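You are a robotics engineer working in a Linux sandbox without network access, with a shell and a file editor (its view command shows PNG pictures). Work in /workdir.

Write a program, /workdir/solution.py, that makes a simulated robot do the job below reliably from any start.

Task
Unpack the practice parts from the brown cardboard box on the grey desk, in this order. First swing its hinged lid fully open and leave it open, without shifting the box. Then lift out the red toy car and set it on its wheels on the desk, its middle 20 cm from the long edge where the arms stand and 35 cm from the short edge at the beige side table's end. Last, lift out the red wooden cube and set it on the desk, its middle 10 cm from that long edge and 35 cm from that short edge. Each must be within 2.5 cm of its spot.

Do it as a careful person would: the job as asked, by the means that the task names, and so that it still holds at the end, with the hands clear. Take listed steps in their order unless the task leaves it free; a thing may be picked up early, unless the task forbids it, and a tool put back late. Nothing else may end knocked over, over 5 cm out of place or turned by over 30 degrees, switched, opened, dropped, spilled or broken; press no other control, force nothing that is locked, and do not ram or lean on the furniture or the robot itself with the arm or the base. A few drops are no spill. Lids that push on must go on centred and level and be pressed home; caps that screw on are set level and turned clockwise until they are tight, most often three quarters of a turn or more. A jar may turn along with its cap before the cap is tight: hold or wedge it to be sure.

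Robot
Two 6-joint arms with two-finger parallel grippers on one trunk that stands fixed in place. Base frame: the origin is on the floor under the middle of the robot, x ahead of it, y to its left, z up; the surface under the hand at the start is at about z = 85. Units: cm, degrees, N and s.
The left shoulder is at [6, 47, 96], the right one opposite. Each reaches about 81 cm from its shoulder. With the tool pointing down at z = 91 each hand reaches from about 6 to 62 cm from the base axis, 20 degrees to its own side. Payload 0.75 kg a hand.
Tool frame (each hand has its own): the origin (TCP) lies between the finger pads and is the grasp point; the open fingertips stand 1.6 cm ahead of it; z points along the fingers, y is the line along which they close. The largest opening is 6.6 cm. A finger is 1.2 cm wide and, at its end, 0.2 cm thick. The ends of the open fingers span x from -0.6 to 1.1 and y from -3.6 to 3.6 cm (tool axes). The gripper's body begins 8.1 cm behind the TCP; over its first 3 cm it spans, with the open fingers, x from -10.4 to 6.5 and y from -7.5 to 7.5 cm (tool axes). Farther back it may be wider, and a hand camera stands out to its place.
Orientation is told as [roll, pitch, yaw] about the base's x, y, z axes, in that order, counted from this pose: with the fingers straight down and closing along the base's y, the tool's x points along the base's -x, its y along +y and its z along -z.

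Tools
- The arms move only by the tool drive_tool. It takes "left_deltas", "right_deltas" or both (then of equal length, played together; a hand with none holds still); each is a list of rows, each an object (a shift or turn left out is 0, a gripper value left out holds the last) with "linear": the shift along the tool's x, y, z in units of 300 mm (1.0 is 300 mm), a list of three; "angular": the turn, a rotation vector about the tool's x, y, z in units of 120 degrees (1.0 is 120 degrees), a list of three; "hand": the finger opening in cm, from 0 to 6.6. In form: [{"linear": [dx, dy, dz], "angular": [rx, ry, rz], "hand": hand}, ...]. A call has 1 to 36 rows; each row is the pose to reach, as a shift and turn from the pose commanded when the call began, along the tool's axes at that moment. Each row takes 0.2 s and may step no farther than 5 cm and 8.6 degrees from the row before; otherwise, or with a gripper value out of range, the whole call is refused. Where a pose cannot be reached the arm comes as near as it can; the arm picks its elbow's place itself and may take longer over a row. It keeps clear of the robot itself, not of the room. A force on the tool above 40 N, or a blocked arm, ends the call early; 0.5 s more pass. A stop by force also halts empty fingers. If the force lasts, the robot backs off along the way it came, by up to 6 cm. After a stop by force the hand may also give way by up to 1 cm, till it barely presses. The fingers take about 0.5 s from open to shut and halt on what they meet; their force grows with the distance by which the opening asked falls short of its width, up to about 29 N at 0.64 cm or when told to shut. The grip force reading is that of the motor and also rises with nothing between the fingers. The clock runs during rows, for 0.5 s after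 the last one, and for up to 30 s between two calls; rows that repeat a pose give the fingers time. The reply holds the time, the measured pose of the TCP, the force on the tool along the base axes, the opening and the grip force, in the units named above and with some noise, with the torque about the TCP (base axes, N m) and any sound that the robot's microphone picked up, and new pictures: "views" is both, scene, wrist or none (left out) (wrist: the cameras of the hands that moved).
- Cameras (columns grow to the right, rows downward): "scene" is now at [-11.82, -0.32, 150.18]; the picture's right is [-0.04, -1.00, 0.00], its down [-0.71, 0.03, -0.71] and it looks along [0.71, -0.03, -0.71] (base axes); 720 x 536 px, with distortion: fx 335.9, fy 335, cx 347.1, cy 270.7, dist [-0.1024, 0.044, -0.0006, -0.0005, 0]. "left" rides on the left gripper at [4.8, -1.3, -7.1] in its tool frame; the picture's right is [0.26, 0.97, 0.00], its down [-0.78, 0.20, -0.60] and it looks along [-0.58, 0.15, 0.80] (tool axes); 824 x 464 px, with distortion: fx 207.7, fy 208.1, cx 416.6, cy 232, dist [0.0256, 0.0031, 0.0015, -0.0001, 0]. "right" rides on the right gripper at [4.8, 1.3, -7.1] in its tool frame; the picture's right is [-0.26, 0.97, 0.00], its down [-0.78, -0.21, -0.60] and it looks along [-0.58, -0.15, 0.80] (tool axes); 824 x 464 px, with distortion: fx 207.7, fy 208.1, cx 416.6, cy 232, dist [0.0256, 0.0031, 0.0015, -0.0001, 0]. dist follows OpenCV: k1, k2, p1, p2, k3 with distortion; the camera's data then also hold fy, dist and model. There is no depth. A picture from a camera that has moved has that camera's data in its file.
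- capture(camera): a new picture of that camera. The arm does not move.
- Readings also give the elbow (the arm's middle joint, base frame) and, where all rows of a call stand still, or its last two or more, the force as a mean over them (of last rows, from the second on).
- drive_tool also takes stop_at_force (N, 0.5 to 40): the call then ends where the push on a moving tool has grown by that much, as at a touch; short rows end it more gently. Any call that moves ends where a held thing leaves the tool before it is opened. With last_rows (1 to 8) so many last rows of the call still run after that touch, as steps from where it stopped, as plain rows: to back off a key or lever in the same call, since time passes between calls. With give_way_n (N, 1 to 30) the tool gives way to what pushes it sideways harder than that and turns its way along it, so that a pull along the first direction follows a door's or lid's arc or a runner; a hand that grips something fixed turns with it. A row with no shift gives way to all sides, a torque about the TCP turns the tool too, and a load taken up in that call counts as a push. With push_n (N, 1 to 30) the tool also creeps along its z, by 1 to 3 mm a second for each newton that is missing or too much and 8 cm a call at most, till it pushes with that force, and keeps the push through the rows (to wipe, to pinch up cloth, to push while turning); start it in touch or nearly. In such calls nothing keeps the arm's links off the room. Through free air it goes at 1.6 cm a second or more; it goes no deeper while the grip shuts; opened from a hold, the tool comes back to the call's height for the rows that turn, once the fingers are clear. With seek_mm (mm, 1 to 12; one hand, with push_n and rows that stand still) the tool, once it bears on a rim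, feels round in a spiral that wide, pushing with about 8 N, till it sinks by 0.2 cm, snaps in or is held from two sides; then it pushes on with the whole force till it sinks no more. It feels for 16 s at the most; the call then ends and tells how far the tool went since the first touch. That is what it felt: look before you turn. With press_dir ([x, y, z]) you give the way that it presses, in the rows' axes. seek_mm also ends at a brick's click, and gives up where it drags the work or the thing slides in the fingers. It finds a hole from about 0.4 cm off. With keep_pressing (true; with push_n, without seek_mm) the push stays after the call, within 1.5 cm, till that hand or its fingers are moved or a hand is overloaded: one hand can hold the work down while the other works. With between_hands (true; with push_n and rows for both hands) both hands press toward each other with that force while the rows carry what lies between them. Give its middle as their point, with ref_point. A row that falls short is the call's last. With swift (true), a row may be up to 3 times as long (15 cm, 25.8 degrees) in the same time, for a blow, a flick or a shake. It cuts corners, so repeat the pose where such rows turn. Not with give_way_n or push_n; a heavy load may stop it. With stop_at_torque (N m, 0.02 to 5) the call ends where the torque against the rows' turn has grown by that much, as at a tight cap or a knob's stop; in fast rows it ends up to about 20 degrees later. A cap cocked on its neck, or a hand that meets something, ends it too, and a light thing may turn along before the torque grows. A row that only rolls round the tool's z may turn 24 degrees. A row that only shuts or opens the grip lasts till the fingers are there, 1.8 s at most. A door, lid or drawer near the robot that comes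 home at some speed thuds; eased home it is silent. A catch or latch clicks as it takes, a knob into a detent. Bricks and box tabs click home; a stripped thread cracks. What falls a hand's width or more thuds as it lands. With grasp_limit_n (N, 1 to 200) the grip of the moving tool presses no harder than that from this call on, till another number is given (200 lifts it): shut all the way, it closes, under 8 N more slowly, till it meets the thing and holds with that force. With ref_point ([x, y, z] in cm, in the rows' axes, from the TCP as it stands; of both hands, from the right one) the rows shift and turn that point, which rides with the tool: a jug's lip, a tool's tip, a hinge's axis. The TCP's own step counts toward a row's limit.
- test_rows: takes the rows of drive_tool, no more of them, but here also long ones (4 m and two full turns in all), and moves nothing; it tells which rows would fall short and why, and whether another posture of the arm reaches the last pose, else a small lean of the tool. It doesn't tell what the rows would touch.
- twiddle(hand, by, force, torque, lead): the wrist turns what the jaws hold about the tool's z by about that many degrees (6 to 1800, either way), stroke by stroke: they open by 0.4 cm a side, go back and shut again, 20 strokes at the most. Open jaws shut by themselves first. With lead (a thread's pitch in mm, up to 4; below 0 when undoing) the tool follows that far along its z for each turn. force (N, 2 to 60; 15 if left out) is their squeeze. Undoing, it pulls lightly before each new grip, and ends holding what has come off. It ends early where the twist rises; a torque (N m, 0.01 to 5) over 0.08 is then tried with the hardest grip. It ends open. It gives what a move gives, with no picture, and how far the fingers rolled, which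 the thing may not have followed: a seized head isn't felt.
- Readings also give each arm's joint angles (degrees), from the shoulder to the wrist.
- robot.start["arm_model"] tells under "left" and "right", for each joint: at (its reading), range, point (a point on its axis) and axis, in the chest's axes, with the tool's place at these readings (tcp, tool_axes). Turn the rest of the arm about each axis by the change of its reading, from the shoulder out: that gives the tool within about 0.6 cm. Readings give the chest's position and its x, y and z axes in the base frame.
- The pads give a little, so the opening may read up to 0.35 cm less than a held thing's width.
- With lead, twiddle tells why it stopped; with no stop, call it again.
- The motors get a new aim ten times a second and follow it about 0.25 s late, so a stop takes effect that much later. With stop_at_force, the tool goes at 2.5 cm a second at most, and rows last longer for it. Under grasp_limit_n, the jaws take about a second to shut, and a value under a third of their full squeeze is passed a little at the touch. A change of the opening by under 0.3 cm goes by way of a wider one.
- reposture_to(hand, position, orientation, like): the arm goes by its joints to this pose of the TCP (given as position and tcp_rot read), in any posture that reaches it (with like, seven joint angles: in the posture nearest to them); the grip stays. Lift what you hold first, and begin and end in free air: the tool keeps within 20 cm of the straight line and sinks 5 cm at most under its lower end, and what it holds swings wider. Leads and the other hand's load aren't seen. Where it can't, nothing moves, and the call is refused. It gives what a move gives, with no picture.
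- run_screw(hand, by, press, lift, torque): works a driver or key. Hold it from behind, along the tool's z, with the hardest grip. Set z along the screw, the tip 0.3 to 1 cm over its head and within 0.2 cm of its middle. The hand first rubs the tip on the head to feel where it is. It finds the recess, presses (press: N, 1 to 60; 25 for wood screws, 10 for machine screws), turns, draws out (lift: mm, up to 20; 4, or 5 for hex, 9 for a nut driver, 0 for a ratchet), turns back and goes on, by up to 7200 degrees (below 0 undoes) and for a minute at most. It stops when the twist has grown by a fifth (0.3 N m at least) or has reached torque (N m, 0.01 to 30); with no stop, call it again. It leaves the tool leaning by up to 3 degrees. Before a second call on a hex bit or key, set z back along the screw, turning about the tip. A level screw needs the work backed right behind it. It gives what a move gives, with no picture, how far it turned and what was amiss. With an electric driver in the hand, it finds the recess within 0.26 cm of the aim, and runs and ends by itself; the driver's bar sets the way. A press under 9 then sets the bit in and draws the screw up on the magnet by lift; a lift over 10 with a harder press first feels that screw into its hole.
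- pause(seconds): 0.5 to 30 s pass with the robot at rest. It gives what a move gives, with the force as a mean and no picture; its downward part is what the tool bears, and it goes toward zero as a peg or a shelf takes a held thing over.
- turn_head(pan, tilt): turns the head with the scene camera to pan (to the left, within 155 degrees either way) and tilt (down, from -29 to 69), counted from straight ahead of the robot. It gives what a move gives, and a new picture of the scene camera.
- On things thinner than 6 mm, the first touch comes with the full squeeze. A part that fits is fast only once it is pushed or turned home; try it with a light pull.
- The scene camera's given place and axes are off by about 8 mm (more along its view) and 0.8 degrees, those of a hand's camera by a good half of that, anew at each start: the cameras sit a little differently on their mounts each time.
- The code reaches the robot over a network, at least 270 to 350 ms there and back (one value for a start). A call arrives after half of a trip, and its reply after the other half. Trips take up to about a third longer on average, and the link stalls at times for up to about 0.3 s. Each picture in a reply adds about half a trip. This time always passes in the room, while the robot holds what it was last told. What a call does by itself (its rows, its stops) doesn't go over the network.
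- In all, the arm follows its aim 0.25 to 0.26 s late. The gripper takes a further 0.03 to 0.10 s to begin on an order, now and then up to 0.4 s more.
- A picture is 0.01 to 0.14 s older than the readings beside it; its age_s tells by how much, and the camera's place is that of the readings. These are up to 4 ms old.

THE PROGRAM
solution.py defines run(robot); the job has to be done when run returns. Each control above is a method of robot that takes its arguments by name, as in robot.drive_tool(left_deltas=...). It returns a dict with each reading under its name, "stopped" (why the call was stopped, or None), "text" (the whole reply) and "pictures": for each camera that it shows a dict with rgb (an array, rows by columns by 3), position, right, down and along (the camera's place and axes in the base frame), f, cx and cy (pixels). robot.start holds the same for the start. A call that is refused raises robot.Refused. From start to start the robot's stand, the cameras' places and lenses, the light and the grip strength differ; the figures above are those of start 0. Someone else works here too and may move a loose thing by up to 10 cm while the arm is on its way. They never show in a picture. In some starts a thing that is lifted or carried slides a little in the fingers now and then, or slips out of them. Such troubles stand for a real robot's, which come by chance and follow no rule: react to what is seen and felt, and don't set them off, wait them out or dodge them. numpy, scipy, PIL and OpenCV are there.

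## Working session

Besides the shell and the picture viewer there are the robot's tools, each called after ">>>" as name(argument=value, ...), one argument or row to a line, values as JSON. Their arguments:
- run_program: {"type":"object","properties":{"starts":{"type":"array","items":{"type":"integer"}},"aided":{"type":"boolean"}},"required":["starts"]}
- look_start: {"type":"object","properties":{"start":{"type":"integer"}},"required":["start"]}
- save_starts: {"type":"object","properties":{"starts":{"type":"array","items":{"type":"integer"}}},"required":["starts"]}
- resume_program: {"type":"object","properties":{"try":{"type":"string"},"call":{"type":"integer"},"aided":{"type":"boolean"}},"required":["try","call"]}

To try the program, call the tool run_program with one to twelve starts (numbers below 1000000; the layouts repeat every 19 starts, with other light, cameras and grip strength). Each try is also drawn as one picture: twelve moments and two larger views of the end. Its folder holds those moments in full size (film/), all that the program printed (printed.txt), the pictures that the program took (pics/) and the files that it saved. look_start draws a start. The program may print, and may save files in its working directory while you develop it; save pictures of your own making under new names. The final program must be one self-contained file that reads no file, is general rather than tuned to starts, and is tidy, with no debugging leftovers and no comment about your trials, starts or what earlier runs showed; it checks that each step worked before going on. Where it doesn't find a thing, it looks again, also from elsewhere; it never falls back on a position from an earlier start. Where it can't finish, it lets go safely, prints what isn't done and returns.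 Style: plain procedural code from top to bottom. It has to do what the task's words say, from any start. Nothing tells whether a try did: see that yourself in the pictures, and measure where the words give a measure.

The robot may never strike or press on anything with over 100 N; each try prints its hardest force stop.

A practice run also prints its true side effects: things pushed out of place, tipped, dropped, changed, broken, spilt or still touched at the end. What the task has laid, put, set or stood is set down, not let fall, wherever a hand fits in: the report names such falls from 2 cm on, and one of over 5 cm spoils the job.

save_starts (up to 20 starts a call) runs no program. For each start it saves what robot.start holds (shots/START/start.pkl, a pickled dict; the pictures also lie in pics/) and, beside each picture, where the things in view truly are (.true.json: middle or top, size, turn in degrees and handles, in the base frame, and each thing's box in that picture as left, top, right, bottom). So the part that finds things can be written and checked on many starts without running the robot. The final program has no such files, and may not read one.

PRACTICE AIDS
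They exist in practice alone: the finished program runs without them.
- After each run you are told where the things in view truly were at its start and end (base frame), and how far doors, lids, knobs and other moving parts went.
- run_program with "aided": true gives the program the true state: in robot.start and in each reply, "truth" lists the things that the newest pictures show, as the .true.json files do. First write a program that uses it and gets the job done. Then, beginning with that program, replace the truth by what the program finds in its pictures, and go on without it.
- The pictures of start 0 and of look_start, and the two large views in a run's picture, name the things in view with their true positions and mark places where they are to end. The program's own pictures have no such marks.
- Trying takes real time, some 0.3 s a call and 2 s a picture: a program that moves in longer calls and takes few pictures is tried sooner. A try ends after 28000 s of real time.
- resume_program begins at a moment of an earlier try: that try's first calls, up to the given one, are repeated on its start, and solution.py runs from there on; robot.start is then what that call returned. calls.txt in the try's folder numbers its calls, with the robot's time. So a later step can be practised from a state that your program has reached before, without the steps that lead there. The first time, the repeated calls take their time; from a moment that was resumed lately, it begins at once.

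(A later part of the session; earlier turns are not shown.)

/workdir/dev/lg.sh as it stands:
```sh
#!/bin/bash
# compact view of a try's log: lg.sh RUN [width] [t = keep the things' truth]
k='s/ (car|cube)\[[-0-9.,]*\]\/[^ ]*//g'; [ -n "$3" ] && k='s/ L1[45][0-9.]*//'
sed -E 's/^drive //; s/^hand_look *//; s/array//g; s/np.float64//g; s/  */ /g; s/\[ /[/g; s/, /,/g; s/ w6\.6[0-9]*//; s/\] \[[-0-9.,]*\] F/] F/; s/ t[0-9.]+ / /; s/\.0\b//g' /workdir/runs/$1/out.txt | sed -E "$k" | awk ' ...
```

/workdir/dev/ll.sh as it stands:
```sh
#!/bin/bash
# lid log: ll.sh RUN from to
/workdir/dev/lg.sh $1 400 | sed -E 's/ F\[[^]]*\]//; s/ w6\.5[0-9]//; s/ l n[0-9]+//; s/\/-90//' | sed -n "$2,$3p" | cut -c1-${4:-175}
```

```bash
cd /workdir && for s in 22 23 29; do echo == $s; dev/lg.sh 017_start$s 400 | sed -E 's/ F\[[^]]*\]//; s/ w6\.5[0-9]//; s/ l n[0-9]+//; s/\/-90//' | sed -n '8,19p' | cut -c1-110; done; echo; dev/ll.sh 017_start22 20 200 | grep -E "box" | head -40 | cut -c1-130
```

```text
== 22
#5 [35.32,13.93,89.84] L-0 B[40.5,15] box[40.44 14.32 85.6 -1.56 0.] sh0.99 tip[-0.55 -0.17 0.59]
#6 [35.73,14.03,89.72] L-0 B[40.5,15] box[40.41 14.3 85.63 -1.52 0.] sh0.97 tip[-0.12 -0.06 0.45]
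#7 [35.72,14.06,89.67] L-0 B[40.5,15]
#8 [35.74,14.07,89.64] L-0 B[40.5,15]
#9 [35.78,14.06,89.68] L-0 B[40.5,15]
#10 [35.8,14.02,89.96] L-0 B[40.5,15]
#11 [35.81,13.99,90.33] L0.6 B[40.5,15]
#12 [35.67,13.98,90.8] L3 B[40.5,15]
#13 [35.51,14.03,91.29] L5.3 B[40.5,15]
#14 [35.38,14.06,91.73] L7.2 B[40.5,15]
#15 [35.32,14.12,92.11] L9 B[40.5,15]
#16 [35.29,14.13,92.61] L9.5 B[40.5,15] box[40.52 14.13 85.63 -1.35 9.68] sh0.98 tip[-0.69 0.21 3.34] box[40.5
== 23
#5 [31.2,11.29,89.2] L-0 B[35.5,10] box[36.18 11.82 84.91 -0.39 0.] sh0.97 tip[-0.47 -0.19 0.66]
#6 [31.6,11.42,89.07] L-0 B[35.5,10] box[36.19 11.78 84.9 -0.32 0.] sh0.95 tip[-0.09 -0.01 0.54]
#7 [31.63,11.4,89.06] L-0 B[35.5,10]
#8 [31.7,11.45,89.16] L-0 B[35.5,10]
#9 [31.6,11.59,89.1] L-0 B[35.5,10]
#10 [31.61,11.43,89.31] L-0 B[35.5,10]
#11 [31.54,11.41,89.64] L0.8 B[35.5,10]
#12 [31.55,11.23,90.31] L4.4 B[35.7,9.9]
#13 [31.34,11.43,90.72] L5.6 B[35.7,9.9]
#14 [31.19,11.61,91.05] L5.6 B[35.7,9.9]
#15 [31.23,11.49,91.52] L5.6 B[35.7,9.9]
#16 [31.2,11.38,91.97] L5.6 B[35.7,9.9] box[36.44 11.34 84.9 -0.11 5.24] sh0.96 tip[-0.7 0.39 3.43] box[36.44 
== 29
#5 [31.35,12.02,89.07] L-0 B[35.5,10] box[36.32 12.15 84.89 1.45 0.] sh1.00 tip[-0.44 0.33 0.53]
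#6 [31.7,12.14,88.9] L-0 B[35.5,10] box[36.31 12.11 84.87 1.46 0.] sh1.00 tip[-0.09 0.48 0.39]
#7 [31.71,12.08,88.96] L-0 B[35.5,10]
#8 [31.62,12.19,88.87] L-0 B[35.5,10]
#9 [31.71,12.17,89] L-0 B[35.5,10]
#10 [31.8,12.09,89.31] L-0 B[35.5,10]
#11 [31.76,11.97,90.12] L4.1 B[35.7,9.9]
#12 [31.48,12.18,90.51] L5.1 B[35.7,9.9]
#13 [31.29,12.45,90.61] L5.2 B[35.7,9.9]
#14 [31.34,12.15,91.06] L5.2 B[35.7,9.9]
#15 [31.34,12.03,91.56] L5.2 B[35.7,9.9]
#16 [31.28,12,92.16] L5.2 B[35.7,9.9] box[36.56 12. 84.87 1.45 4.48] sh0.99 tip[-0.7 0.44 3.64] box[36.56 12.0

#17 [35.54,13.78,92.85] L8 B[40.7,14.9] box[40.7 13.95 85.63 -1.15 8.33] sh0.98 tip[-0.54 -0.05 3.55]
#18 [35.92,13.85,90.63] L-0 B[40.8,14.9] box[40.74 14.15 85.63 -1.27 0.21] sh0.99 tip[-0.24 -0.03 1.35]
#19 [36.27,13.78,90.06] L-0 B[40.9,14.9] box[40.85 14.05 85.61 -1.18 0.21] sh0.92 tip[0.01 -0.01 0.8]
#29 [35.96,13.62,96.4] L12.5 B[41.1,14.8]/-89 box[41.16 13.62 85.6 -0.69 30.37] sh0.63 tip[-0.67 0.27 7.15] box[41.2 13.68 85.61 -
track_box [40.07 14.72 83.82 0.42 0.]
#32 [30.09,14.65,100.71] L12.5 B[41.1,14.8]/-89 box[41.53 13.52 86.29 0.07 0.] sh0.81 tip[-6.91 1.43 10.77]
#33 [33.04,13.07,96.13] L12.5 B[41.1,14.8]/-89 box[41.29 13.64 86.19 -0.32 0.] sh0.80 tip[-3.68 -0.26 6.3]
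#34 [34.51,12.97,92.84] L12.5 B[41.1,14.8]/-89 box[41.15 13.36 85.77 -0.27 0.] sh0.79 tip[-2.13 -0.13 3.43]
#35 [35.39,13.23,90.29] L10.7 B[41.1,14.8]/-89 box[41.24 12.84 85.27 -0.29 0.] sh0.72 tip[-1.53 0.74 1.43]
#36 [36.65,13.24,89.63] L7.4 B[41.1,14.8]/-89 box[41.13 13.3 85.46 -0.44 0.] sh0.76 tip[-0.08 0.25 0.55]
#37 [36.92,13.09,89.68] L6.8 B[41.4,14.7]/-89 box[40.74 15.67 86.75 -0.35 0.] sh0.87 tip[1.1 -2.31 -0.77]
#48 [36.54,13.09,92.86] L13.4 B[41.6,14.7]/-89 box[41.6 14.99 86.75 -0.03 8.4] sh0.97 tip[-0.22 -1.6 2.42] box[41.6 14.65 86.75 0.
#49 [36.09,12.99,92.73] L14.1 B[41.6,14.7]/-89 box[41.62 14.86 86.75 -0.09 8.91] sh0.94 tip[-0.95 -1.57 2.32]
#50 [36.96,12.84,93.12] L15.5 B[41.7,14.7]/-88 box[41.9 14.54 86.75 0.13 9.69] sh0.91 tip[-0.34 -1.42 2.71]
#51 [37.34,12.83,92.28] L15.7 B[41.8,14.7]/-88 box[41.83 14.52 86.75 0.22 9.69] sh0.94 tip[0.1 -1.33 1.88]
#60 [37.58,12.76,97.77] L31.6 B[41.8,14.7]/-88 box[42.89 13.02 86.75 1.22 24.65] sh0.98 tip[-0.69 0.14 7.36] box[42.9 13.18 86.75 
track_box [40.81 14.55 83.82 1.53 0.]
#63 [30.81,14.23,101.04] L31.6 B[41.8,14.7]/-88 box[41.96 14.41 86.08 0.79 0.] sh0.85 tip[-6.65 0.26 11.32]
#64 [33.56,13.42,96.47] L31.6 B[41.8,14.7]/-88 box[40. 17.44 87.93 0.09 -0.] sh0.79 tip[-2.07 -3.72 4.92]
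track_box [40.81 14.56 83.82 1.48 0.]
#67 [31.14,14.21,100.65] L31.6 B[41.8,14.7]/-88 box[41.95 14.4 85.95 0.72 -0.] sh0.85 tip[-6.38 0.23 11.07]
#68 [33.48,13.38,96.46] L31.6 B[41.8,14.7]/-88 box[39.88 17.41 87.89 0.11 -0.] sh0.78 tip[-2.04 -3.73 4.96]
track_box [40.8 14.55 83.82 1.61 0.]
#71 [31.01,14.34,100.78] L31.6 B[41.8,14.7]/-88 box[41.98 14.4 86.04 0.8 -0.] sh0.85 tip[-6.54 0.38 11.11]
#72 [33.55,13.48,96.29] L31.6 B[41.8,14.7]/-88 box[39.81 17.12 88.36 0.45 -0.] sh0.75 tip[-1.82 -3.32 4.3]
track_box [40.81 14.56 83.82 1.45 0.]
#75 [30.95,14.12,100.87] L31.6 B[41.8,14.7]/-88 box[42.02 14.31 86.05 0.8 0.] sh0.85 tip[-6.61 0.25 11.19]
#76 [33.57,13.44,96.53] L31.6 B[41.8,14.7]/-88 box[40.04 17.43 87.85 0. -0.] sh0.79 tip[-2.1 -3.69 5.07]
track_box [40.8 14.56 83.82 1.49 0.]
#79 [30.97,14.25,100.74] L31.6 B[41.8,14.7]/-88 box[42.01 14.44 86.18 0.79 0.] sh0.85 tip[-6.57 0.25 10.92]
#80 [33.6,13.54,96.71] L31.6 B[41.8,14.7]/-88 box[40.16 17.32 87.73 -0.07 -0.] sh0.78 tip[-2.19 -3.49 5.37]
track_box [40.81 14.56 83.82 1.53 0.]
#83 [30.73,14.09,100.68] L31.6 B[41.8,14.7]/-88 box[41.81 14.43 85.85 0.72 -0.] sh0.83 tip[-6.7 0.07 11.21]
#84 [33.51,13.5,96.26] L31.6 B[41.8,14.7]/-88 box[39.71 16.75 88.11 0.41 -0.] sh0.66 tip[-1.82 -2.9 4.53]
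track_box [40.81 14.56 83.82 1.57 0.]
```

```bash
cd /workdir && ls && ls dev src runs && cat dev/build.sh && wc -l src/*.py && cat src/1_head.py
```

```text
dev
pics
runs
shots
solution.py
src
start0
dev:
1_head_v1.py
5_lid_v1.py
build.sh
carry.py
debug.py
fingerfit.py
fingerfit2.py
ident.py
ident2.py
lg.sh
lib0.py
ll.sh
mont.py
shape.py
shifts.py
sol.py
solution_v1.py
solution_v1_dbg.py
t_bleed.py
t_box.py
t_box2.py
t_box3.py
t_car.py
t_col.py
t_desk.py
t_find.py
t_lid.py
t_mount.py
t_open.py
t_pick.py
t_plan.py
t_sc.py
t_shape.py
t_shape2.py
t_shape3.py
t_things.py

runs:
002_start0
003_start0
004_start0
005_start0
006_start0
007_start1
007_start2
007_start3
007_start4
007_start7
007_start8
008_start1
009_start2
009_start3
009_start4
009_start9
010_start0
011_start0
011_start1
011_start2
012_start2
012_start4
013_start2
013_start3
013_start4
014_start2
015_start10
015_start11
015_start19
016_start20
016_start21
016_start22
016_start23
016_start24
016_start25
016_start26
016_start27
016_start28
016_start29
017_start20
017_start21
017_start22
017_start23
017_start24
017_start29

src:
1_head.py
2_see.py
3_things.py
4_move.py
5_lid.py
6_plan.py
7_carry.py
8_run.py
#!/bin/bash
cd /workdir; cat src/[1-9]_*.py > solution.py; cp solution.py dev/sol.py
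if [ "$1" != final ]; then cat dev/debug.py >> solution.py; fi
  197 src/1_head.py
  275 src/2_see.py
   95 src/3_things.py
  190 src/4_move.py
  134 src/5_lid.py
   97 src/6_plan.py
  155 src/7_carry.py
   53 src/8_run.py
 1196 total
"""Open the cardboard box, then set its toy car and its cube on their spots on the desk.

Units are cm and degrees, in the base frame unless said otherwise.
A block is (middle, axes as columns, half sizes).
A box pose is [x, y, z of the desk, yaw, lid angle]; the box's own x points to its hinge.
A thing's pose is (middle, axes as columns); its own x is its length and its own z is up.
"""
import itertools

import cv2
import numpy as np
from scipy.optimize import least_squares
from scipy.spatial.transform import Rotation

HANDS = ("left", "right")
UP = np.array([0.0, 0.0, 1.0])
TOOL_DOWN = np.diag([-1.0, 1.0, -1.0])
SIGNS = np.array(list(itertools.product((-1.0, 1.0), repeat=3)))
DESK_Z = 85.0
PARK = {"left": np.array([28.0, 40.0, 108.0]), "right": np.array([28.0, -38.0, 108.0])}
HEAD_POSES = ((-8, 52), (-22, 46), (10, 56), (-8, 38))
LOOKOUTS = (("left", -1, 4, 18), ("right", -3, -24, 20), ("left", -6, 20, 20))

# The arms: shoulder to wrist when stretched and at most in use, and wrist to TCP.
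ARM_LENGTH, MOST_SPAN, HAND_LENGTH = 60.6, 58.8, 20.0
MOST_ROLL = 162.0

# The job: each spot is given from the desk's near long edge and from its right short edge.
SPOTS = {"car": (20.0, 35.0), "cube": (10.0, 35.0)}
TOLERANCE = 2.5
CLOSE_ENOUGH = 1.4
ATTEMPTS = 8

# The box: outer sizes, and the lid with the flap that hangs in front of the front wall.
BOX_DEPTH, BOX_LENGTH, BOX_HEIGHT = 10.4, 29.6, 4.5
CARD, BOX_FLOOR = 0.3, 0.4
HINGE = np.array([5.2, 0.0, 4.65])
LID_DEPTH, FLAP_DROP, LID_OPEN = 10.8, 3.65, 150.0

# How far a box pose may be off when its lid's angle is known, or its level, or all but that angle.
LID_KNOWN = (2, 2, 1.5, 3, 0.01)
LEVEL_KNOWN = (2, 2, 0.02, 3, 8)
PLACE_KNOWN = (0.6, 1, 0.4, 1, 8)

# The things: half sizes, middles and half sizes of their red parts, and how much of that looks red.
HALF = {"car": np.array([4.35, 1.45, 1.38]), "cube": np.array([2.0, 2.0, 2.0])}
SHAPE = {"car": [([-1.68, 0, -0.25], [2.68, 1.42, 0.52]), ([2.6, 0, -0.49], [1.6, 1.42, 0.28]),
                 ([-0.7, 0, 0.86], [1.2, 1.23, 0.5])],
         "cube": [([0, 0, 0], [1.95, 1.95, 1.95])]}
FILL = {"car": 0.65, "cube": 0.9}
RED_BLEED = 0.6
WIDE, NARROW = (2.0, 1.2, 0.8, 0.6), (0.9, 0.6, 0.5)
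WAYS = np.array([[np.cos(a), np.sin(a)] for a in np.radians(np.arange(0, 360, 15))])

# The gripper, in tool axes; a finger's y counts outward from its pad.
OPEN = 6.6
FINGER_OUTLINE = np.array([[1.16, 0.93, -0.09], [0.85, 0.04, 1.65],
                           [-0.15, 0.01, 1.56], [-1.27, 0.32, -1.59]])
FINGER_SECTIONS = np.array([  # z, least x, greatest x, inner y, outer y
    [-7.2, -2.6, 2.3, 0.7, 2.6], [-5.0, -2.9, 2.7, 0.6, 2.6], [-3.0, -1.9, 2.2, 0.4, 2.35],
    [-1.5, -1.3, 1.45, 0.3, 1.75], [1.6, -0.2, 0.9, 0.0, 0.2]])
HAND_BODY = [  # middle and half sizes of the rail, the camera, the bracket and the wrist
    ([-0.3, 0, -8.6], [2.7, 7.5, 1.2]), ([5.4, 0, -7.9], [1.0, 2.2, 1.0]),
    ([-6.6, 0, -12.0], [3.8, 2.4, 2.2]), ([0, 0, -15.0], [3.5, 3.5, 5.0])]
PAD = np.array([0.3, 0.0, 0.7])

# Heights of the fingertips over the floor when gripping, each with its cost, and the lift.
TIP_GAPS = {"car": ((0.45, 0.0),), "cube": ((0.9, 0.0), (1.5, 0.5))}
LIFT = 6.2

# The hook: the left hand with one finger above the other, and that lower finger's tip.
HOOK_LEVEL = np.array([[0.0, 0.0, 1.0], [1.0, 0.0, 0.0], [0.0, 1.0, 0.0]])
HOOK_TIP = np.array([0.35, -3.3, 1.68])
HOOK_SLOPE = np.array([1.0, 0.0, -0.75])
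HOOK_PITCH = ((90, 105, 135, 143), (37, 40, 50, 55))  # lid angles, and the fingers' pitch at each
FLAP_CLEAR, DEEP_HOOK = 32.0, 1.5  # from this lid angle on, the tip can pass the flap so far
PUSH_POINT = (8.5, 0.3)  # out from the hinge and under the lid


class Setback(Exception):
    """An attempt went wrong; the hand backs off and the step begins again with a new look."""


class GiveUp(Exception):
    """A step cannot be done."""


# ---------------------------------------------------------------- geometry

def unit(v):
    return v / np.maximum(np.linalg.norm(v, axis=-1, keepdims=True), 1e-9)


def turn(vector):
    return Rotation.from_rotvec(np.array(vector, float), degrees=True).as_matrix()


def turn_vector(matrix):
    return Rotation.from_matrix(matrix).as_rotvec(degrees=True)


def heading(v):
    return np.degrees(np.arctan2(v[1], v[0]))


def wrap(angle):
    return (angle + 180.0) % 360.0 - 180.0


def box_point(box, point):
    return box[:3] + turn(UP * box[3]) @ point


def in_box_axes(box, point):
    return (point - box[:3]) @ turn(UP * box[3])


def is_in_box(box, point):
    return np.all(np.abs(in_box_axes(box, point)[:2]) < [BOX_DEPTH / 2, BOX_LENGTH / 2])


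def floor_under(box, point):
    return box[2] + BOX_FLOOR * is_in_box(box, point)


def lid_point(angle, out, under):
    """A point in the box's axes, so far out from the hinge and so far under the lid."""
    return HINGE + turn([0, angle, 0]) @ [-out, 0, -under]


def box_blocks(box):
    """The floor, the four walls, the lid and its flap."""
    d, l, h, c = BOX_DEPTH / 2, BOX_LENGTH / 2, BOX_HEIGHT / 2, CARD / 2
    level, swung = np.eye(3), turn([0, box[4], 0])
    parts = [([0, 0, BOX_FLOOR / 2], level, [d - c, l - c, BOX_FLOOR / 2])]
    for side in (-1, 1):
        parts.append(([side * (d - c), 0, h], level, [c, l, h]))
        parts.append(([0, side * (l - c), h], level, [d, c, h]))
    parts.append((lid_point(box[4], LID_DEPTH / 2, 0), swung, [LID_DEPTH / 2, l, c]))
    parts.append((lid_point(box[4], LID_DEPTH - c, FLAP_DROP / 2), swung, [c, l, FLAP_DROP / 2]))
    frame = turn(UP * box[3])
    return [(box[:3] + frame @ at, frame @ axes, np.array(half)) for at, axes, half in parts]


def edge_samples(blocks, step):
    """Points along all edges of the blocks, and the edges' directions there."""
    points, directions = [], []
    for middle, axes, half in blocks:
        for k in range(3):
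            count = max(1, round(2 * half[k] / step))
            along = ((np.arange(count) + 0.5) / count * 2 - 1) * half[k]
            local = np.repeat(SIGNS[SIGNS[:, k] > 0] * half, count, axis=0)
            local[:, k] = np.tile(along, 4)
            points.append(middle + local @ axes.T)
            directions.append(np.tile(axes[:, k], (len(local), 1)))
    return np.vstack(points), np.vstack(directions)


def frame_points(parts, step):
    """The corners of upright blocks, each a middle and half sizes, and points on their edges."""
    blocks = [(np.array(middle), np.eye(3), np.array(half)) for middle, half in parts]
    return np.vstack([edge_samples(blocks, step)[0]]
                     + [middle + SIGNS * half for middle, _, half in blocks])


def rays_hit(origin, rays, blocks, length=np.inf):
    hit = np.zeros(len(rays), bool)
    for middle, axes, half in blocks:
        start, way = (origin - middle) @ axes, rays @ axes + 1e-12
        a, b = (-half - start) / way, (half - start) / way
        hit |= np.minimum(a, b).max(1).clip(0) < np.maximum(a, b).min(1).clip(max=length)
    return hit


def distance_to(points, blocks):
    """The least distance from any of the points to any of the blocks; below 0 inside one."""
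    least = np.inf
    for middle, axes, half in blocks:
        over = np.abs((points - middle) @ axes) - half
        gap = np.linalg.norm(np.maximum(over, 0), axis=1) + np.minimum(over.max(1), 0)
        least = min(least, gap.min())
    return least


def finger_blocks(opening, margin=0.0):
    """Both fingers as stacks of thin slices, in tool axes."""
    blocks = []
    for z in np.arange(1.4, -7.2, -0.4):
        x0, x1, y0, y1 = (np.interp(z, FINGER_SECTIONS[:, 0], column)
                          for column in FINGER_SECTIONS.T[1:])
        half = np.array([(x1 - x0) / 2, (y1 - y0) / 2, 0.2]) + margin
        for side in (-1, 1):
            middle = np.array([(x0 + x1) / 2, side * (opening + y0 + y1) / 2, z])
            blocks.append((middle, np.eye(3), half))
    return blocks
```

```bash
cd /workdir && cat src/2_see.py
```

```text
# ---------------------------------------------------------------- cameras

def tool_pose(reading, hand):
    turned = Rotation.from_euler("xyz", reading[hand + "_tcp_rot"], degrees=True).as_matrix()
    return np.array(reading[hand + "_position"], float), turned @ TOOL_DOWN


def make_view(reading, camera, mount=None, tint=(1, 1, 1)):
    """A picture without its colour cast, and its camera's pose, placed by the mount if known."""
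    picture = reading["pictures"][camera]
    lens = np.array([[picture["f"], 0, picture["cx"]],
                     [0, picture.get("fy", picture["f"]), picture["cy"]], [0, 0, 1]])
    view = {"rgb": cv2.GaussianBlur(np.float32(picture["rgb"] / np.array(tint)), (0, 0), 0.8),
            "lens": lens,
            "dist": np.array(picture.get("dist", np.zeros(5)), float),
            "place": np.array(picture["position"], float),
            "axes": np.column_stack([picture["right"], picture["down"], picture["along"]]),
            "pivot": np.array(picture["position"], float), "fingers": []}
    if camera in HANDS:
        tcp, tool = tool_pose(reading, camera)
        opening = reading[camera + "_gripper_width"]
        view.update(pivot=tcp, tool=tool, opening=opening)
        view["fingers"] = [(tcp + tool @ middle, tool, half)
                           for middle, _, half in finger_blocks(opening, 0.15)]
        if mount is not None:
            view.update(place=tcp + tool @ mount[0], axes=tool @ mount[1])
    return view


def to_camera(view, points):
    return (points - view["place"]) @ view["axes"]


def to_pixels(view, points):
    """Pixels of points in the camera's axes; far outside the picture if not in front of it."""
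    ahead = np.linalg.norm(points[:, :2], axis=1) < 3 * points[:, 2]
    safe = np.where(ahead[:, None], points, UP)
    pixels = cv2.projectPoints(safe, np.zeros(3), np.zeros(3), view["lens"], view["dist"])[0]
    return np.where(ahead[:, None], pixels[:, 0], -1000.0)


def to_rays(view, pixels):
    """Unit rays, in the camera's axes, through the pixels."""
    flat = cv2.undistortPoints(np.float64(pixels).reshape(-1, 1, 2), view["lens"], view["dist"])
    return unit(np.column_stack([flat[:, 0], np.ones(len(flat))]))


def on_level(view, pixels, z):
    rays = to_rays(view, pixels) @ view["axes"].T
    return view["place"] + rays * ((z - view["place"][2]) / np.minimum(rays[:, 2:], -1e-3))


def in_picture(view, pixels, border=3):
    size = np.array(view["rgb"].shape[1::-1])
    return np.all((pixels >= border) & (pixels < size - border), axis=-1)


def sample(image, pixels):
    maps = np.float32(pixels).reshape(len(pixels), -1, 2)
    values = cv2.remap(image, maps, None, cv2.INTER_LINEAR, borderMode=cv2.BORDER_REPLICATE)
    return values.reshape(pixels.shape[:-1] + image.shape[2:])


def find_tint(view):
    """The camera's colour cast, from the brighter part of the grey desk before the robot."""
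    x, y = np.meshgrid(np.linspace(28, 52, 25), np.linspace(-35, 35, 71))
    points = np.column_stack([x.ravel(), y.ravel(), np.full(x.size, DESK_Z)])
    pixels = to_pixels(view, to_camera(view, points))
    colours = sample(view["rgb"], pixels)[in_picture(view, pixels)]
    colours = colours[colours.min(1) > 0.4 * colours.max(initial=0)]
    if len(colours) < 40:
        return np.ones(3)
    shares = colours / colours.mean(1, keepdims=True)
    coolness = shares[:, 2] - shares[:, 0]
    return np.median(shares[coolness >= np.median(coolness)], axis=0)


def colour_maps(view):
    """How brown and how red each pixel is."""
    r, g, b = np.moveaxis(view["rgb"], 2, 0)
    warm = np.log((r + 8) / (b + 8))
    red = np.log((r + 12) * (b + 12) / (g + 12) ** 2)
    return {"card": r - b, "brown": (warm > 0.25) & (r > g), "warm": warm,
            "red": (red > 0.33) & (r > 1.5 * g) & (r > g + 18), "bright": (r + g + b) / 3}


def patches(mask, least):
    """The connected patches of a mask that have at least so many pixels."""
    count, labels, stats, _ = cv2.connectedComponentsWithStats(np.uint8(mask))
    return [labels == k for k in range(1, count) if stats[k, cv2.CC_STAT_AREA] >= least]


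def pixels_of(mask):
    return np.argwhere(mask)[:, ::-1].astype(float)


def fit_edges(view, passes, model, outline, start, prior, spread, bleed=0.0):
    """Fit the parameters of a model so that its outline lies on the picture's edges.

    model(x) gives edge points and edge directions in the camera's axes. outline(x) tells for
    each point on which side the outside lies (0: not on the outline) and gives a test for
    hidden rays. Each pass is an image that drops toward the outside, a reach in pixels and
    the least drop. Bleed is how far, in pixels, the bright outside eats into the outline.
    Returns the parameters and the share of the outline that was matched.
    """
    x, share, focal = np.array(start, float), 0.0, view["lens"][0, 0]
    for image, reach, least in passes:
        points, directions = model(x)
        sides, hidden = outline(x)
        rays = unit(points)
        outward = unit(np.cross(rays, directions)) * sides[:, None]
        pixels = to_pixels(view, rays)
        used = np.flatnonzero((sides != 0) & in_picture(view, pixels) & ~hidden(rays))
        if len(used) < 12:
            return x, 0.0
        normals = unit(to_pixels(view, rays + 0.002 * outward)[used] - pixels[used])
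        steps = np.arange(-reach - 1, reach + 1.1, 0.5)
        lines = pixels[used, None] + normals[:, None] * steps[:, None]
        values = sample(image, lines)
        drops = (values[:, :-4] - values[:, 4:]) * in_picture(view, lines[:, 2:-2])
        best = np.argmax(drops * (1 - 0.3 * np.abs(steps[2:-2]) / reach), axis=1)
        peak = drops[np.arange(len(used)), best]
        near = np.abs(np.arange(drops.shape[1]) - best[:, None]) <= 4
        weights = near * np.maximum(drops - peak[:, None] / 2, 0) + 1e-9
        offsets = weights @ steps[2:-2] / weights.sum(1) + bleed
        seen = to_rays(view, pixels[used] + normals * offsets[:, None])
        good = (peak > least) & ~hidden(seen)
        if good.sum() < 12:
            return x, 0.0
        seen, matched, scale = seen[good], used[good], max(0.5, reach / 6)

        def misses(y):
            points, directions = model(y)
            planes = unit(np.cross(points[matched], directions[matched]))
            return focal * np.sum(planes * seen, axis=1)

        def errors(y):
            miss = misses(y) / scale
            return np.r_[0.5 * np.sign(miss) * np.sqrt(np.log1p(miss ** 2)), (y - prior) / spread]

        x = least_squares(errors, x, x_scale=spread, diff_step=None, max_nfev=25).x
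        share = np.sum(np.abs(misses(x)) < 1.5) / len(used)
    return x, share


def find_mount(view):
    """Where a hand's camera truly sits in the tool's axes, from the open fingers that it sees."""
    place = (view["place"] - view["pivot"]) @ view["tool"]
    axes = view["tool"].T @ view["axes"]
    points, directions, sides = [], [], []
    for side in (-1, 1):
        corners = (FINGER_OUTLINE + [0, view["opening"] / 2, 0]) * [1, side, 1]
        for a, b in zip(corners, corners[1:]):
            count = round(np.linalg.norm(b - a) / 0.08)
            points += list(a + np.linspace(0.12, 0.88, count)[:, None] * (b - a))
            directions += [unit(b - a)] * count
            sides += [side] * count
    points, directions, sides = np.array(points), np.array(directions), np.array(sides)

    def model(x):
        turned = axes @ turn(x[3:])
        return (points - place - x[:3]) @ turned, directions @ turned

    def outline(x):
        return sides, lambda rays: np.zeros(len(rays), bool)

    dark = -np.minimum(view["rgb"].max(2), 170)
    soft = cv2.GaussianBlur(dark, (0, 0), 2.5)

    def contrast(x):
        at, along = model(x)
        across = 0.025 * unit(np.cross(at, along)) * sides[:, None]
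        return np.sum(sample(soft, to_pixels(view, unit(at) - across)[::4])
                      - sample(soft, to_pixels(view, unit(at) + across)[::4]))

    shifts = np.arange(-1.5, 1.6, 0.3)
    start = max((np.array([*shift, 0, 0, 0]) for shift in
                 itertools.product(shifts, shifts, (-1.0, -0.3, 0.3, 1.0))), key=contrast)
    passes = [(dark, reach, 15) for reach in (10, 6, 3, 3)]
    x, share = fit_edges(view, passes, model, outline, start, np.zeros(6),
                         np.array([0.5, 0.5, 0.5, 0.3, 0.3, 0.3]))
    return (place + x[:3], axes @ turn(x[3:])), share


def fit_box(view, guess, spread, twist=(0, 0, 0), twist_spread=0.01, reaches=(40, 20, 10)):
    """The box's pose, the twist by which the camera is off, and the share of matched outline."""
    maps = colour_maps(view)
    brown = cv2.morphologyEx(np.uint8(maps["brown"]), cv2.MORPH_OPEN, np.ones((3, 3)))
    brown = cv2.GaussianBlur(np.float32(brown), (0, 0), 1.0)

    def camera(x):
        off = turn(x[5:])
        return view["pivot"] + off @ (view["place"] - view["pivot"]), off @ view["axes"]

    def model(x):
        place, axes = camera(x)
        points, directions = edge_samples(box_blocks(x[:5]), 0.6)
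        return (points - place) @ axes, directions @ axes

    def outline(x):
        place, axes = camera(x)
        points, directions = model(x)
        across = 2e-4 * unit(np.cross(points, directions))
        back, forth = (rays_hit(place, (unit(points) + side * across) @ axes.T, box_blocks(x[:5]))
                       for side in (-1, 1))
        return back.astype(int) - forth, lambda rays: rays_hit(
            view["place"], rays @ view["axes"].T, view["fingers"])

    start = np.r_[guess, twist]
    passes = [(brown, reach, 0.3) for reach in reaches] + [(maps["card"], 3, 3)] * 2
    x, share = fit_edges(view, passes, model, outline, start, start,
                         np.r_[spread, np.full(3, twist_spread)], bleed=0.4)
    return x[:5], x[5:], share


def spot_box(view, level=None):
    """The shut box, from a brown patch of its size in the head's picture; None if not seen."""
    best, best_share = None, 0.75
    brown = colour_maps(view)["brown"]
    for patch in patches(cv2.erode(np.uint8(brown), np.ones((3, 3))), 500):
        ground = on_level(view, pixels_of(patch), DESK_Z + 0.6 * BOX_HEIGHT)[:, :2]
        corners = cv2.boxPoints(cv2.minAreaRect(np.float32(ground)))
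        short, long = sorted((corners[1] - corners[0], corners[2] - corners[1]), key=np.linalg.norm)
        if not (8 < np.linalg.norm(short) < 20 and 22 < np.linalg.norm(long) < 38):
            continue
        guess = np.r_[corners.mean(0), level or DESK_Z, heading(short * np.sign(short[0])), 0]
        box, _, share = fit_box(view, guess, [3, 3, 0.01 if level else 1.5, 5, 0.01],
                                reaches=(10, 6))
        if share > best_share:
            best, best_share = box, share
    return best


def find_spots(view, box):
    """Both spots and the near edge's heading, from the desk's edges in the head's picture."""
    step, maps = 0.25, colour_maps(view)
    x, y = np.meshgrid(np.arange(5, 75, step), np.arange(-85, 45, step), indexing="ij")
    ground = np.column_stack([x.ravel(), y.ravel(), np.full(x.size, box[2])])
    pixels = to_pixels(view, to_camera(view, ground)).reshape(*x.shape, 2)
    bright = sample(maps["bright"], pixels) * in_picture(view, pixels)
    warm = sample(maps["warm"], pixels)
    around = (np.hypot(x - box[0], y - box[1]) < 30) & (np.abs(warm) < 0.1)
    if around.sum() < 2000:
        return None
    level = np.percentile(bright[around], 70)
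    grey = cv2.erode(np.uint8((bright > 0.6 * level) & (warm < 0.14)), np.ones((3, 3)))
    desk = max(patches(grey, 1), key=lambda patch: np.sum(patch & around))
    desk = cv2.dilate(np.uint8(desk), np.ones((3, 3)))

    columns = np.flatnonzero(desk.any(0))
    rows = desk.argmax(0)[columns]
    near = np.column_stack([x[rows, columns] - step / 2, y[rows, columns]])
    on_line = np.zeros(len(near), bool)
    for a, b in itertools.combinations(near[::12], 2):
        way = unit(b - a)
        fits = np.abs((near - a) @ [way[1], -way[0]]) < 0.4
        on_line = fits if fits.sum() > on_line.sum() else on_line
    if on_line.sum() * step < 45:
        return None
    slope, offset = np.polyfit(near[on_line, 1], near[on_line, 0], 1)
    inward, leftward = unit(np.array([1, -slope])), unit(np.array([slope, 1]))

    rows = np.flatnonzero(desk.any(1))
    columns = desk.argmax(1)[rows]
    end = np.column_stack([x[rows, columns], y[rows, columns] - step / 2]) - [offset, 0]
    beyond = np.maximum(columns - 6, 0)
    floor = (warm[rows, beyond] > 0.16) & (bright[rows, beyond] > 0.4 * level)
    ends = end[floor & (end @ inward > 1) & (end @ inward < 35)] @ leftward
    if len(ends) == 0 or np.sum(np.abs(ends - np.median(ends)) < 0.7) * step < 4:
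        return None
    corner = np.array([offset, 0]) + np.median(ends) * leftward
    return {name: np.r_[corner + depth * inward + length * leftward, box[2]]
            for name, (depth, length) in SPOTS.items()}
```

```bash
cd /workdir && cat src/3_things.py src/4_move.py
```

```text
def red_rays(view):
    """Unit rays, in the base's axes, through the red pixels, and the number of each one's patch."""
    red = cv2.erode(np.uint8(colour_maps(view)["red"]), np.ones((2, 2)), anchor=(0, 0))
    labels = cv2.connectedComponents(cv2.dilate(red, np.ones((2, 2)), anchor=(1, 1)))[1]
    rays = to_rays(view, pixels_of(labels)) if labels.any() else np.zeros((0, 3))
    return rays @ view["axes"].T, labels[labels > 0]


def fit_thing(view, reds, labels, name, guess, height_spread, blocks, margins):
    """Fit a thing near a guessed pose to the red outline, minding what the blocks hide.

    Each round takes the red patches that lie within a margin, in cm, of the last outline.
    Returns the pose, the outline's misfit in cm, which red rays it covers and how many more
    there should be; None if nothing red is there.
    """
    place, shape, x = view["place"], frame_points(SHAPE[name], 0.5), np.zeros(4)

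    def points(y):
        return guess[0] + y[:3] + shape @ (turn(UP * y[3]) @ guess[1]).T

    for margin in margins:
        sight = guess[0] + x[:3] - place
        side = unit(np.cross(sight, view["axes"][:, 1]))
        frame = np.column_stack([side, np.cross(unit(sight), side), unit(sight)])
        pixel = np.linalg.norm(sight) / view["lens"][0, 0]

        def extents(rays):
            local = rays @ frame
            return np.linalg.norm(sight) * local[:, :2] / local[:, 2:].clip(0.05) @ WAYS.T

        model, red = extents(points(x) - place), extents(reds)
        beyond = np.max(red - model.max(0), axis=1)
        whole, near, inside = (np.bincount(labels, beyond < limit) for limit in (np.inf, margin, 0))
        covered = (beyond < margin) & ((near > 0.8 * whole) | (inside > 0.2 * inside.sum()))[labels]
        hidden = rays_hit(place, points(x) - place, blocks, 1.0)
        hidden |= ~in_picture(view, to_pixels(view, to_camera(view, points(x))))
        if covered.sum() < 20 or hidden.all():
            return None
        seen = red[covered].max(0) + RED_BLEED * pixel
        weights = np.where(hidden[model.argmax(0)], 0.5, 1.0)

        def misses(y):
            return weights * (extents(points(y)[~hidden] - place).max(0) - seen)

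        def errors(y):
            miss = misses(y) / 0.3
            return np.r_[miss / (1 + miss ** 2) ** 0.25, y / [5, 5, height_spread, 60]]

        x = least_squares(errors, x, x_scale=[1, 1, 1, 10], max_nfev=12).x
    covered = np.all(red < extents(points(x) - place).max(0) + 0.4, axis=1)
    outline = np.float32(to_pixels(view, to_camera(view, points(x)[~hidden])))
    due = FILL[name] * cv2.contourArea(cv2.convexHull(outline))
    return {"pose": (guess[0] + x[:3], turn(UP * x[3]) @ guess[1]), "covered": covered,
            "misfit": np.sqrt(np.mean(misses(x) ** 2)), "pixel": pixel, "due": due,
            "lack": max(0.0, due - covered.sum())}


def is_good(fit):
    return bool(fit) and fit["misfit"] < 0.35 + fit["pixel"] and fit["lack"] < 0.4 * fit["due"]


def find_things(view, box):
    """The poses of the car and the cube that together best explain the red on the desk."""
    reds, labels = red_rays(view)
    ground = view["place"] + reds * ((box[2] + 2 - view["place"][2]) / reds[:, 2:].clip(max=-0.01))
    within = np.all(np.abs(in_box_axes(box, ground)[:, :2] - [-3, -15]) < [22, 45], axis=1)
    reds, labels, ground = reds[within], labels[within], ground[within]
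    blocks = box_blocks(box)[1:] + view["fingers"]
    fits = {"car": [None], "cube": [None]}
    unused = np.ones(len(reds), bool)
    for _ in range(8):
        if unused.sum() < 12:
            break
        some = ground[unused][::1 + unused.sum() // 300]
        seed = some[np.argmax((np.linalg.norm(some[:, None] - some, axis=2) < 2).sum(1))]
        near = np.linalg.norm(ground - seed, axis=1) < 4.0
        unused &= ~near
        for name, yaws in (("car", range(0, 360, 45)), ("cube", (0, 45))):
            middle = ground[near].mean(0)
            middle[2] = floor_under(box, middle) + HALF[name][2]
            tried = (fit_thing(view, reds, labels, name, (middle, turn(UP * yaw)), 0.05, blocks,
                               margins) for yaw in yaws for margins in (WIDE, NARROW))
            fits[name] += filter(is_good, tried)

    def worth(pair):
        found = [fit for fit in pair if fit]
        if len(found) == 2 and np.linalg.norm(found[0]["pose"][0] - found[1]["pose"][0]) < 3:
            return -np.inf
        covered = np.any([fit["covered"] for fit in found], axis=0).sum()
        return covered - sum(fit["lack"] + fit["misfit"] * fit["due"] for fit in found)

    pair = max(itertools.product(*fits.values()), key=worth)
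    return {name: fit["pose"] for name, fit in zip(fits, pair) if fit}


# ---------------------------------------------------------------- moving the arms

def arm_at(job, hand, tcp, pointing):
    """The span from shoulder to wrist, the wrist's bend, and the axis that it bends about."""
    to_wrist = tcp - HAND_LENGTH * pointing - job["shoulder"][hand]
    span = np.linalg.norm(to_wrist)
    droop = np.arccos(min(span / ARM_LENGTH, 1.0))
    under = unit(np.cross(np.cross(UP, to_wrist), to_wrist))
    forearm = np.cos(droop) * to_wrist / span + np.sin(droop) * under
    return span, np.degrees(np.arccos(forearm @ pointing)), unit(np.cross(forearm, pointing))


def roll_at(job, hand, tcp, tool):
    axis = arm_at(job, hand, tcp, tool[:, 2])[2]
    return np.degrees(np.arctan2(-axis @ tool[:, 0], axis @ tool[:, 1]))


def tool_with_roll(job, hand, tcp, pointing, roll):
    closing = turn(-pointing * roll) @ arm_at(job, hand, tcp, pointing)[2]
    return np.column_stack([np.cross(closing, pointing), closing, pointing])


def strain(job, hand, tcp, tool):
    """0 for an easy pose, growing toward the arm's limits, infinite beyond them."""
    span, bend, _ = arm_at(job, hand, tcp, tool[:, 2])
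    roll = abs(roll_at(job, hand, tcp, tool))
    if not (20 < span < MOST_SPAN and 20 < bend < 115 and roll < MOST_ROLL):
        return np.inf
    return (max(0.0, span - 54) / 3.5) ** 2 + max(0.0, roll - 135) / 30 + max(0.0, 35 - bend) / 15


def within_reach(job, hand, tcp, tool):
    """The pose, drawn toward the shoulder if the arm would have to stretch for it."""
    to_wrist = tcp - HAND_LENGTH * tool[:, 2] - job["shoulder"][hand]
    return tcp - unit(to_wrist) * max(0.0, np.linalg.norm(to_wrist) - MOST_SPAN + 2), tool


def path_between(job, hand, start, end, pace):
    """Poses, a row apart, along a straight line on which the wrist keeps within its roll."""
    rolls = [roll_at(job, hand, *pose) for pose in (start, end)]
    poses, effort = [start], [0.0]
    for s in np.linspace(0, 1, 121)[1:]:
        tcp = (1 - s) * start[0] + s * end[0]
        pointing = unit((1 - s) * start[1][:, 2] + s * end[1][:, 2])
        tool = tool_with_roll(job, hand, tcp, pointing, (1 - s) * rolls[0] + s * rolls[1])
        swing = np.linalg.norm(turn_vector(poses[-1][1].T @ tool))
        effort.append(effort[-1] + max(np.linalg.norm(tcp - poses[-1][0]) / pace, swing / 6))
        poses.append((tcp, tool))
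    marks = np.linspace(0, effort[-1], int(effort[-1]) + 2)[1:-1]
    return [poses[k] for k in np.searchsorted(effort, marks)] + [end]


def drive(job, hand, rows, **options):
    job["now"] = job["robot"].drive_tool(**{hand + "_deltas": rows}, **options)
    if job["now"]["stopped"]:
        raise Setback(f"the {hand} arm was stopped: {job['now']['stopped']}")


def move(job, hand, poses, pace=2.5, opening=None, look=False):
    """Move through the poses, counting from the measured one so that the arm's lag is made up."""
    path = [tool_pose(job["now"], hand)]
    for pose in poses:
        path += path_between(job, hand, path[-1], pose, pace)
    if look:
        path.append(path[-1])
    for first in range(1, len(path), 26):
        tcp, tool = path[first - 1]
        rows = [{"linear": ((at - tcp) @ tool / 30).tolist(),
                 "angular": (turn_vector(tool.T @ axes) / 120).tolist()}
                for at, axes in path[first:first + 26]]
        if opening is not None:
            rows[0]["hand"] = float(opening)
        drive(job, hand, rows, **({"views": "wrist"} if look and first + 26 >= len(path) else {}))
        if np.linalg.norm(tool_pose(job["now"], hand)[0] - path[:first + 26][-1][0]) > 5:
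            raise Setback(f"the {hand} arm fell short of its aim")


def nudge(job, hand, shift, pace=1.0):
    """Shift the hand's aim without turning it."""
    tcp, tool = tool_pose(job["now"], hand)
    move(job, hand, [(tcp + shift, tool)], pace)


def set_fingers(job, hand, opening):
    drive(job, hand, [{"linear": [0, 0, 0], "hand": float(opening)}] * 3)
    return job["now"][hand + "_gripper_width"]


def park(job, hand):
    """Draw the hand back along its fingers, up, and out of the head's view of the work."""
    tcp, tool = tool_pose(job["now"], hand)
    poses = []
    if tcp[2] < DESK_Z + 18:
        back = tcp + 7 * unit(UP - tool[:, 2]) if tool[2, 2] < -0.7 else tcp - 6 * tool[:, 2]
        high = back + UP * max(0.0, DESK_Z + 17 - back[2]) - 3 * tool[:, 2]
        poses = [(back, tool), within_reach(job, hand, high, tool)]
    if poses or np.linalg.norm(tcp - PARK[hand]) > 3:
        rest = tool_with_roll(job, hand, PARK[hand], -UP, 0)
        move(job, hand, poses + [(PARK[hand], rest)], pace=3.0)


# ---------------------------------------------------------------- looking

def view_of(job, camera):
    return make_view(job["now"], camera, job["mount"].get(camera), job["tint"][camera])


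def head_view(job):
    drive(job, "right", [{"linear": [0, 0, 0]}], views="scene")
    return view_of(job, "scene")


def hand_look(job, hand, guess, twist, spread):
    """The hand's view, set right by the box in it; that box, the twist and the matched share.

    The twist is the turn by which the hand truly differs from its reading.
    """
    view = view_of(job, hand)
    box, twist, share = max((fit_box(view, guess, spread, twist, 3, reaches)
                             for reaches in ((40, 20, 10), (14, 8))), key=lambda fit: fit[2])
    if share > 0.5:
        view["place"] = view["pivot"] + turn(twist) @ (view["place"] - view["pivot"])
        view["axes"] = turn(twist) @ view["axes"]
        view["fingers"] = [(view["pivot"] + turn(twist) @ (middle - view["pivot"]),
                            turn(twist) @ axes, half) for middle, axes, half in view["fingers"]]
    return view, box, twist, share


def calibrate(job):
    """Each camera's colour cast, and each hand camera's mount."""
    job["tint"] = {camera: find_tint(make_view(job["now"], camera))
                   for camera in ("scene",) + HANDS}
    fits = {hand: find_mount(make_view(job["now"], hand)) for hand in HANDS}
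    for hand, side in zip(HANDS, (1, -1)):
        for x, y in ((34, 42), (36, 22)):
            if fits[hand][1] < 0.85:
                move(job, hand, [(np.array([x, side * y, DESK_Z + 16]), TOOL_DOWN)],
                     opening=OPEN, look=True)
                fits[hand] = max(fits[hand], find_mount(make_view(job["now"], hand)),
                                 key=lambda fit: fit[1])
    job["mount"] = {hand: fit[0] for hand, fit in fits.items()}


def find_box_and_spots(job):
    """Turn the head till it sees the shut box and the desk's corner, and leave it there."""
    for number, (pan, tilt) in enumerate(HEAD_POSES * 2):
        if number == len(HEAD_POSES):
            for hand in HANDS:
                park(job, hand)
        job["now"] = job["robot"].turn_head(pan=pan, tilt=tilt)
        view = view_of(job, "scene")
        job["box"] = spot_box(view)
        job["spots"] = None if job["box"] is None else find_spots(view, job["box"])
        if job["spots"]:
            return
    raise GiveUp("the box and the desk's corner were not found")


def track_box(job, view):
    """Find the box anew in the head's picture, shut, open or half open."""
    box, spread = job["box"], [3, 3, 0.01, 5, 8]
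    if box[4] > 90:
        fit = fit_box(view, np.r_[box[:4], LID_OPEN], spread[:4] + [0.01], reaches=(8, 5))
        if fit[2] > 0.7:
            job["box"] = fit[0]
            return
    shut = spot_box(view, box[2])
    if shut is not None:
        job["box"] = shut
        return
    brown = np.float32(colour_maps(view)["brown"]) - 0.5

    def overlap(pose):
        mask = np.zeros(brown.shape, np.uint8)
        for middle, axes, half in box_blocks(pose):
            corners = to_pixels(view, to_camera(view, middle + (SIGNS * half) @ axes.T))
            cv2.fillConvexPoly(mask, cv2.convexHull(np.int32(corners.round())), 1)
        return cv2.sumElems(brown * mask)[0]

    shifts, fits = np.arange(-12, 13, 2), []
    for lid in (0, 45, 90, LID_OPEN):
        guess = max((np.r_[box[:4] + [x, y, 0, 0], lid] for x in shifts for y in shifts),
                    key=overlap)
        fits.append(fit_box(view, guess, spread, reaches=(14, 8, 5)))
    box, _, share = max(fits, key=lambda fit: fit[2])
    if share < 0.45:
        raise Setback("the box is not to be made out")
    job["box"] = box
```

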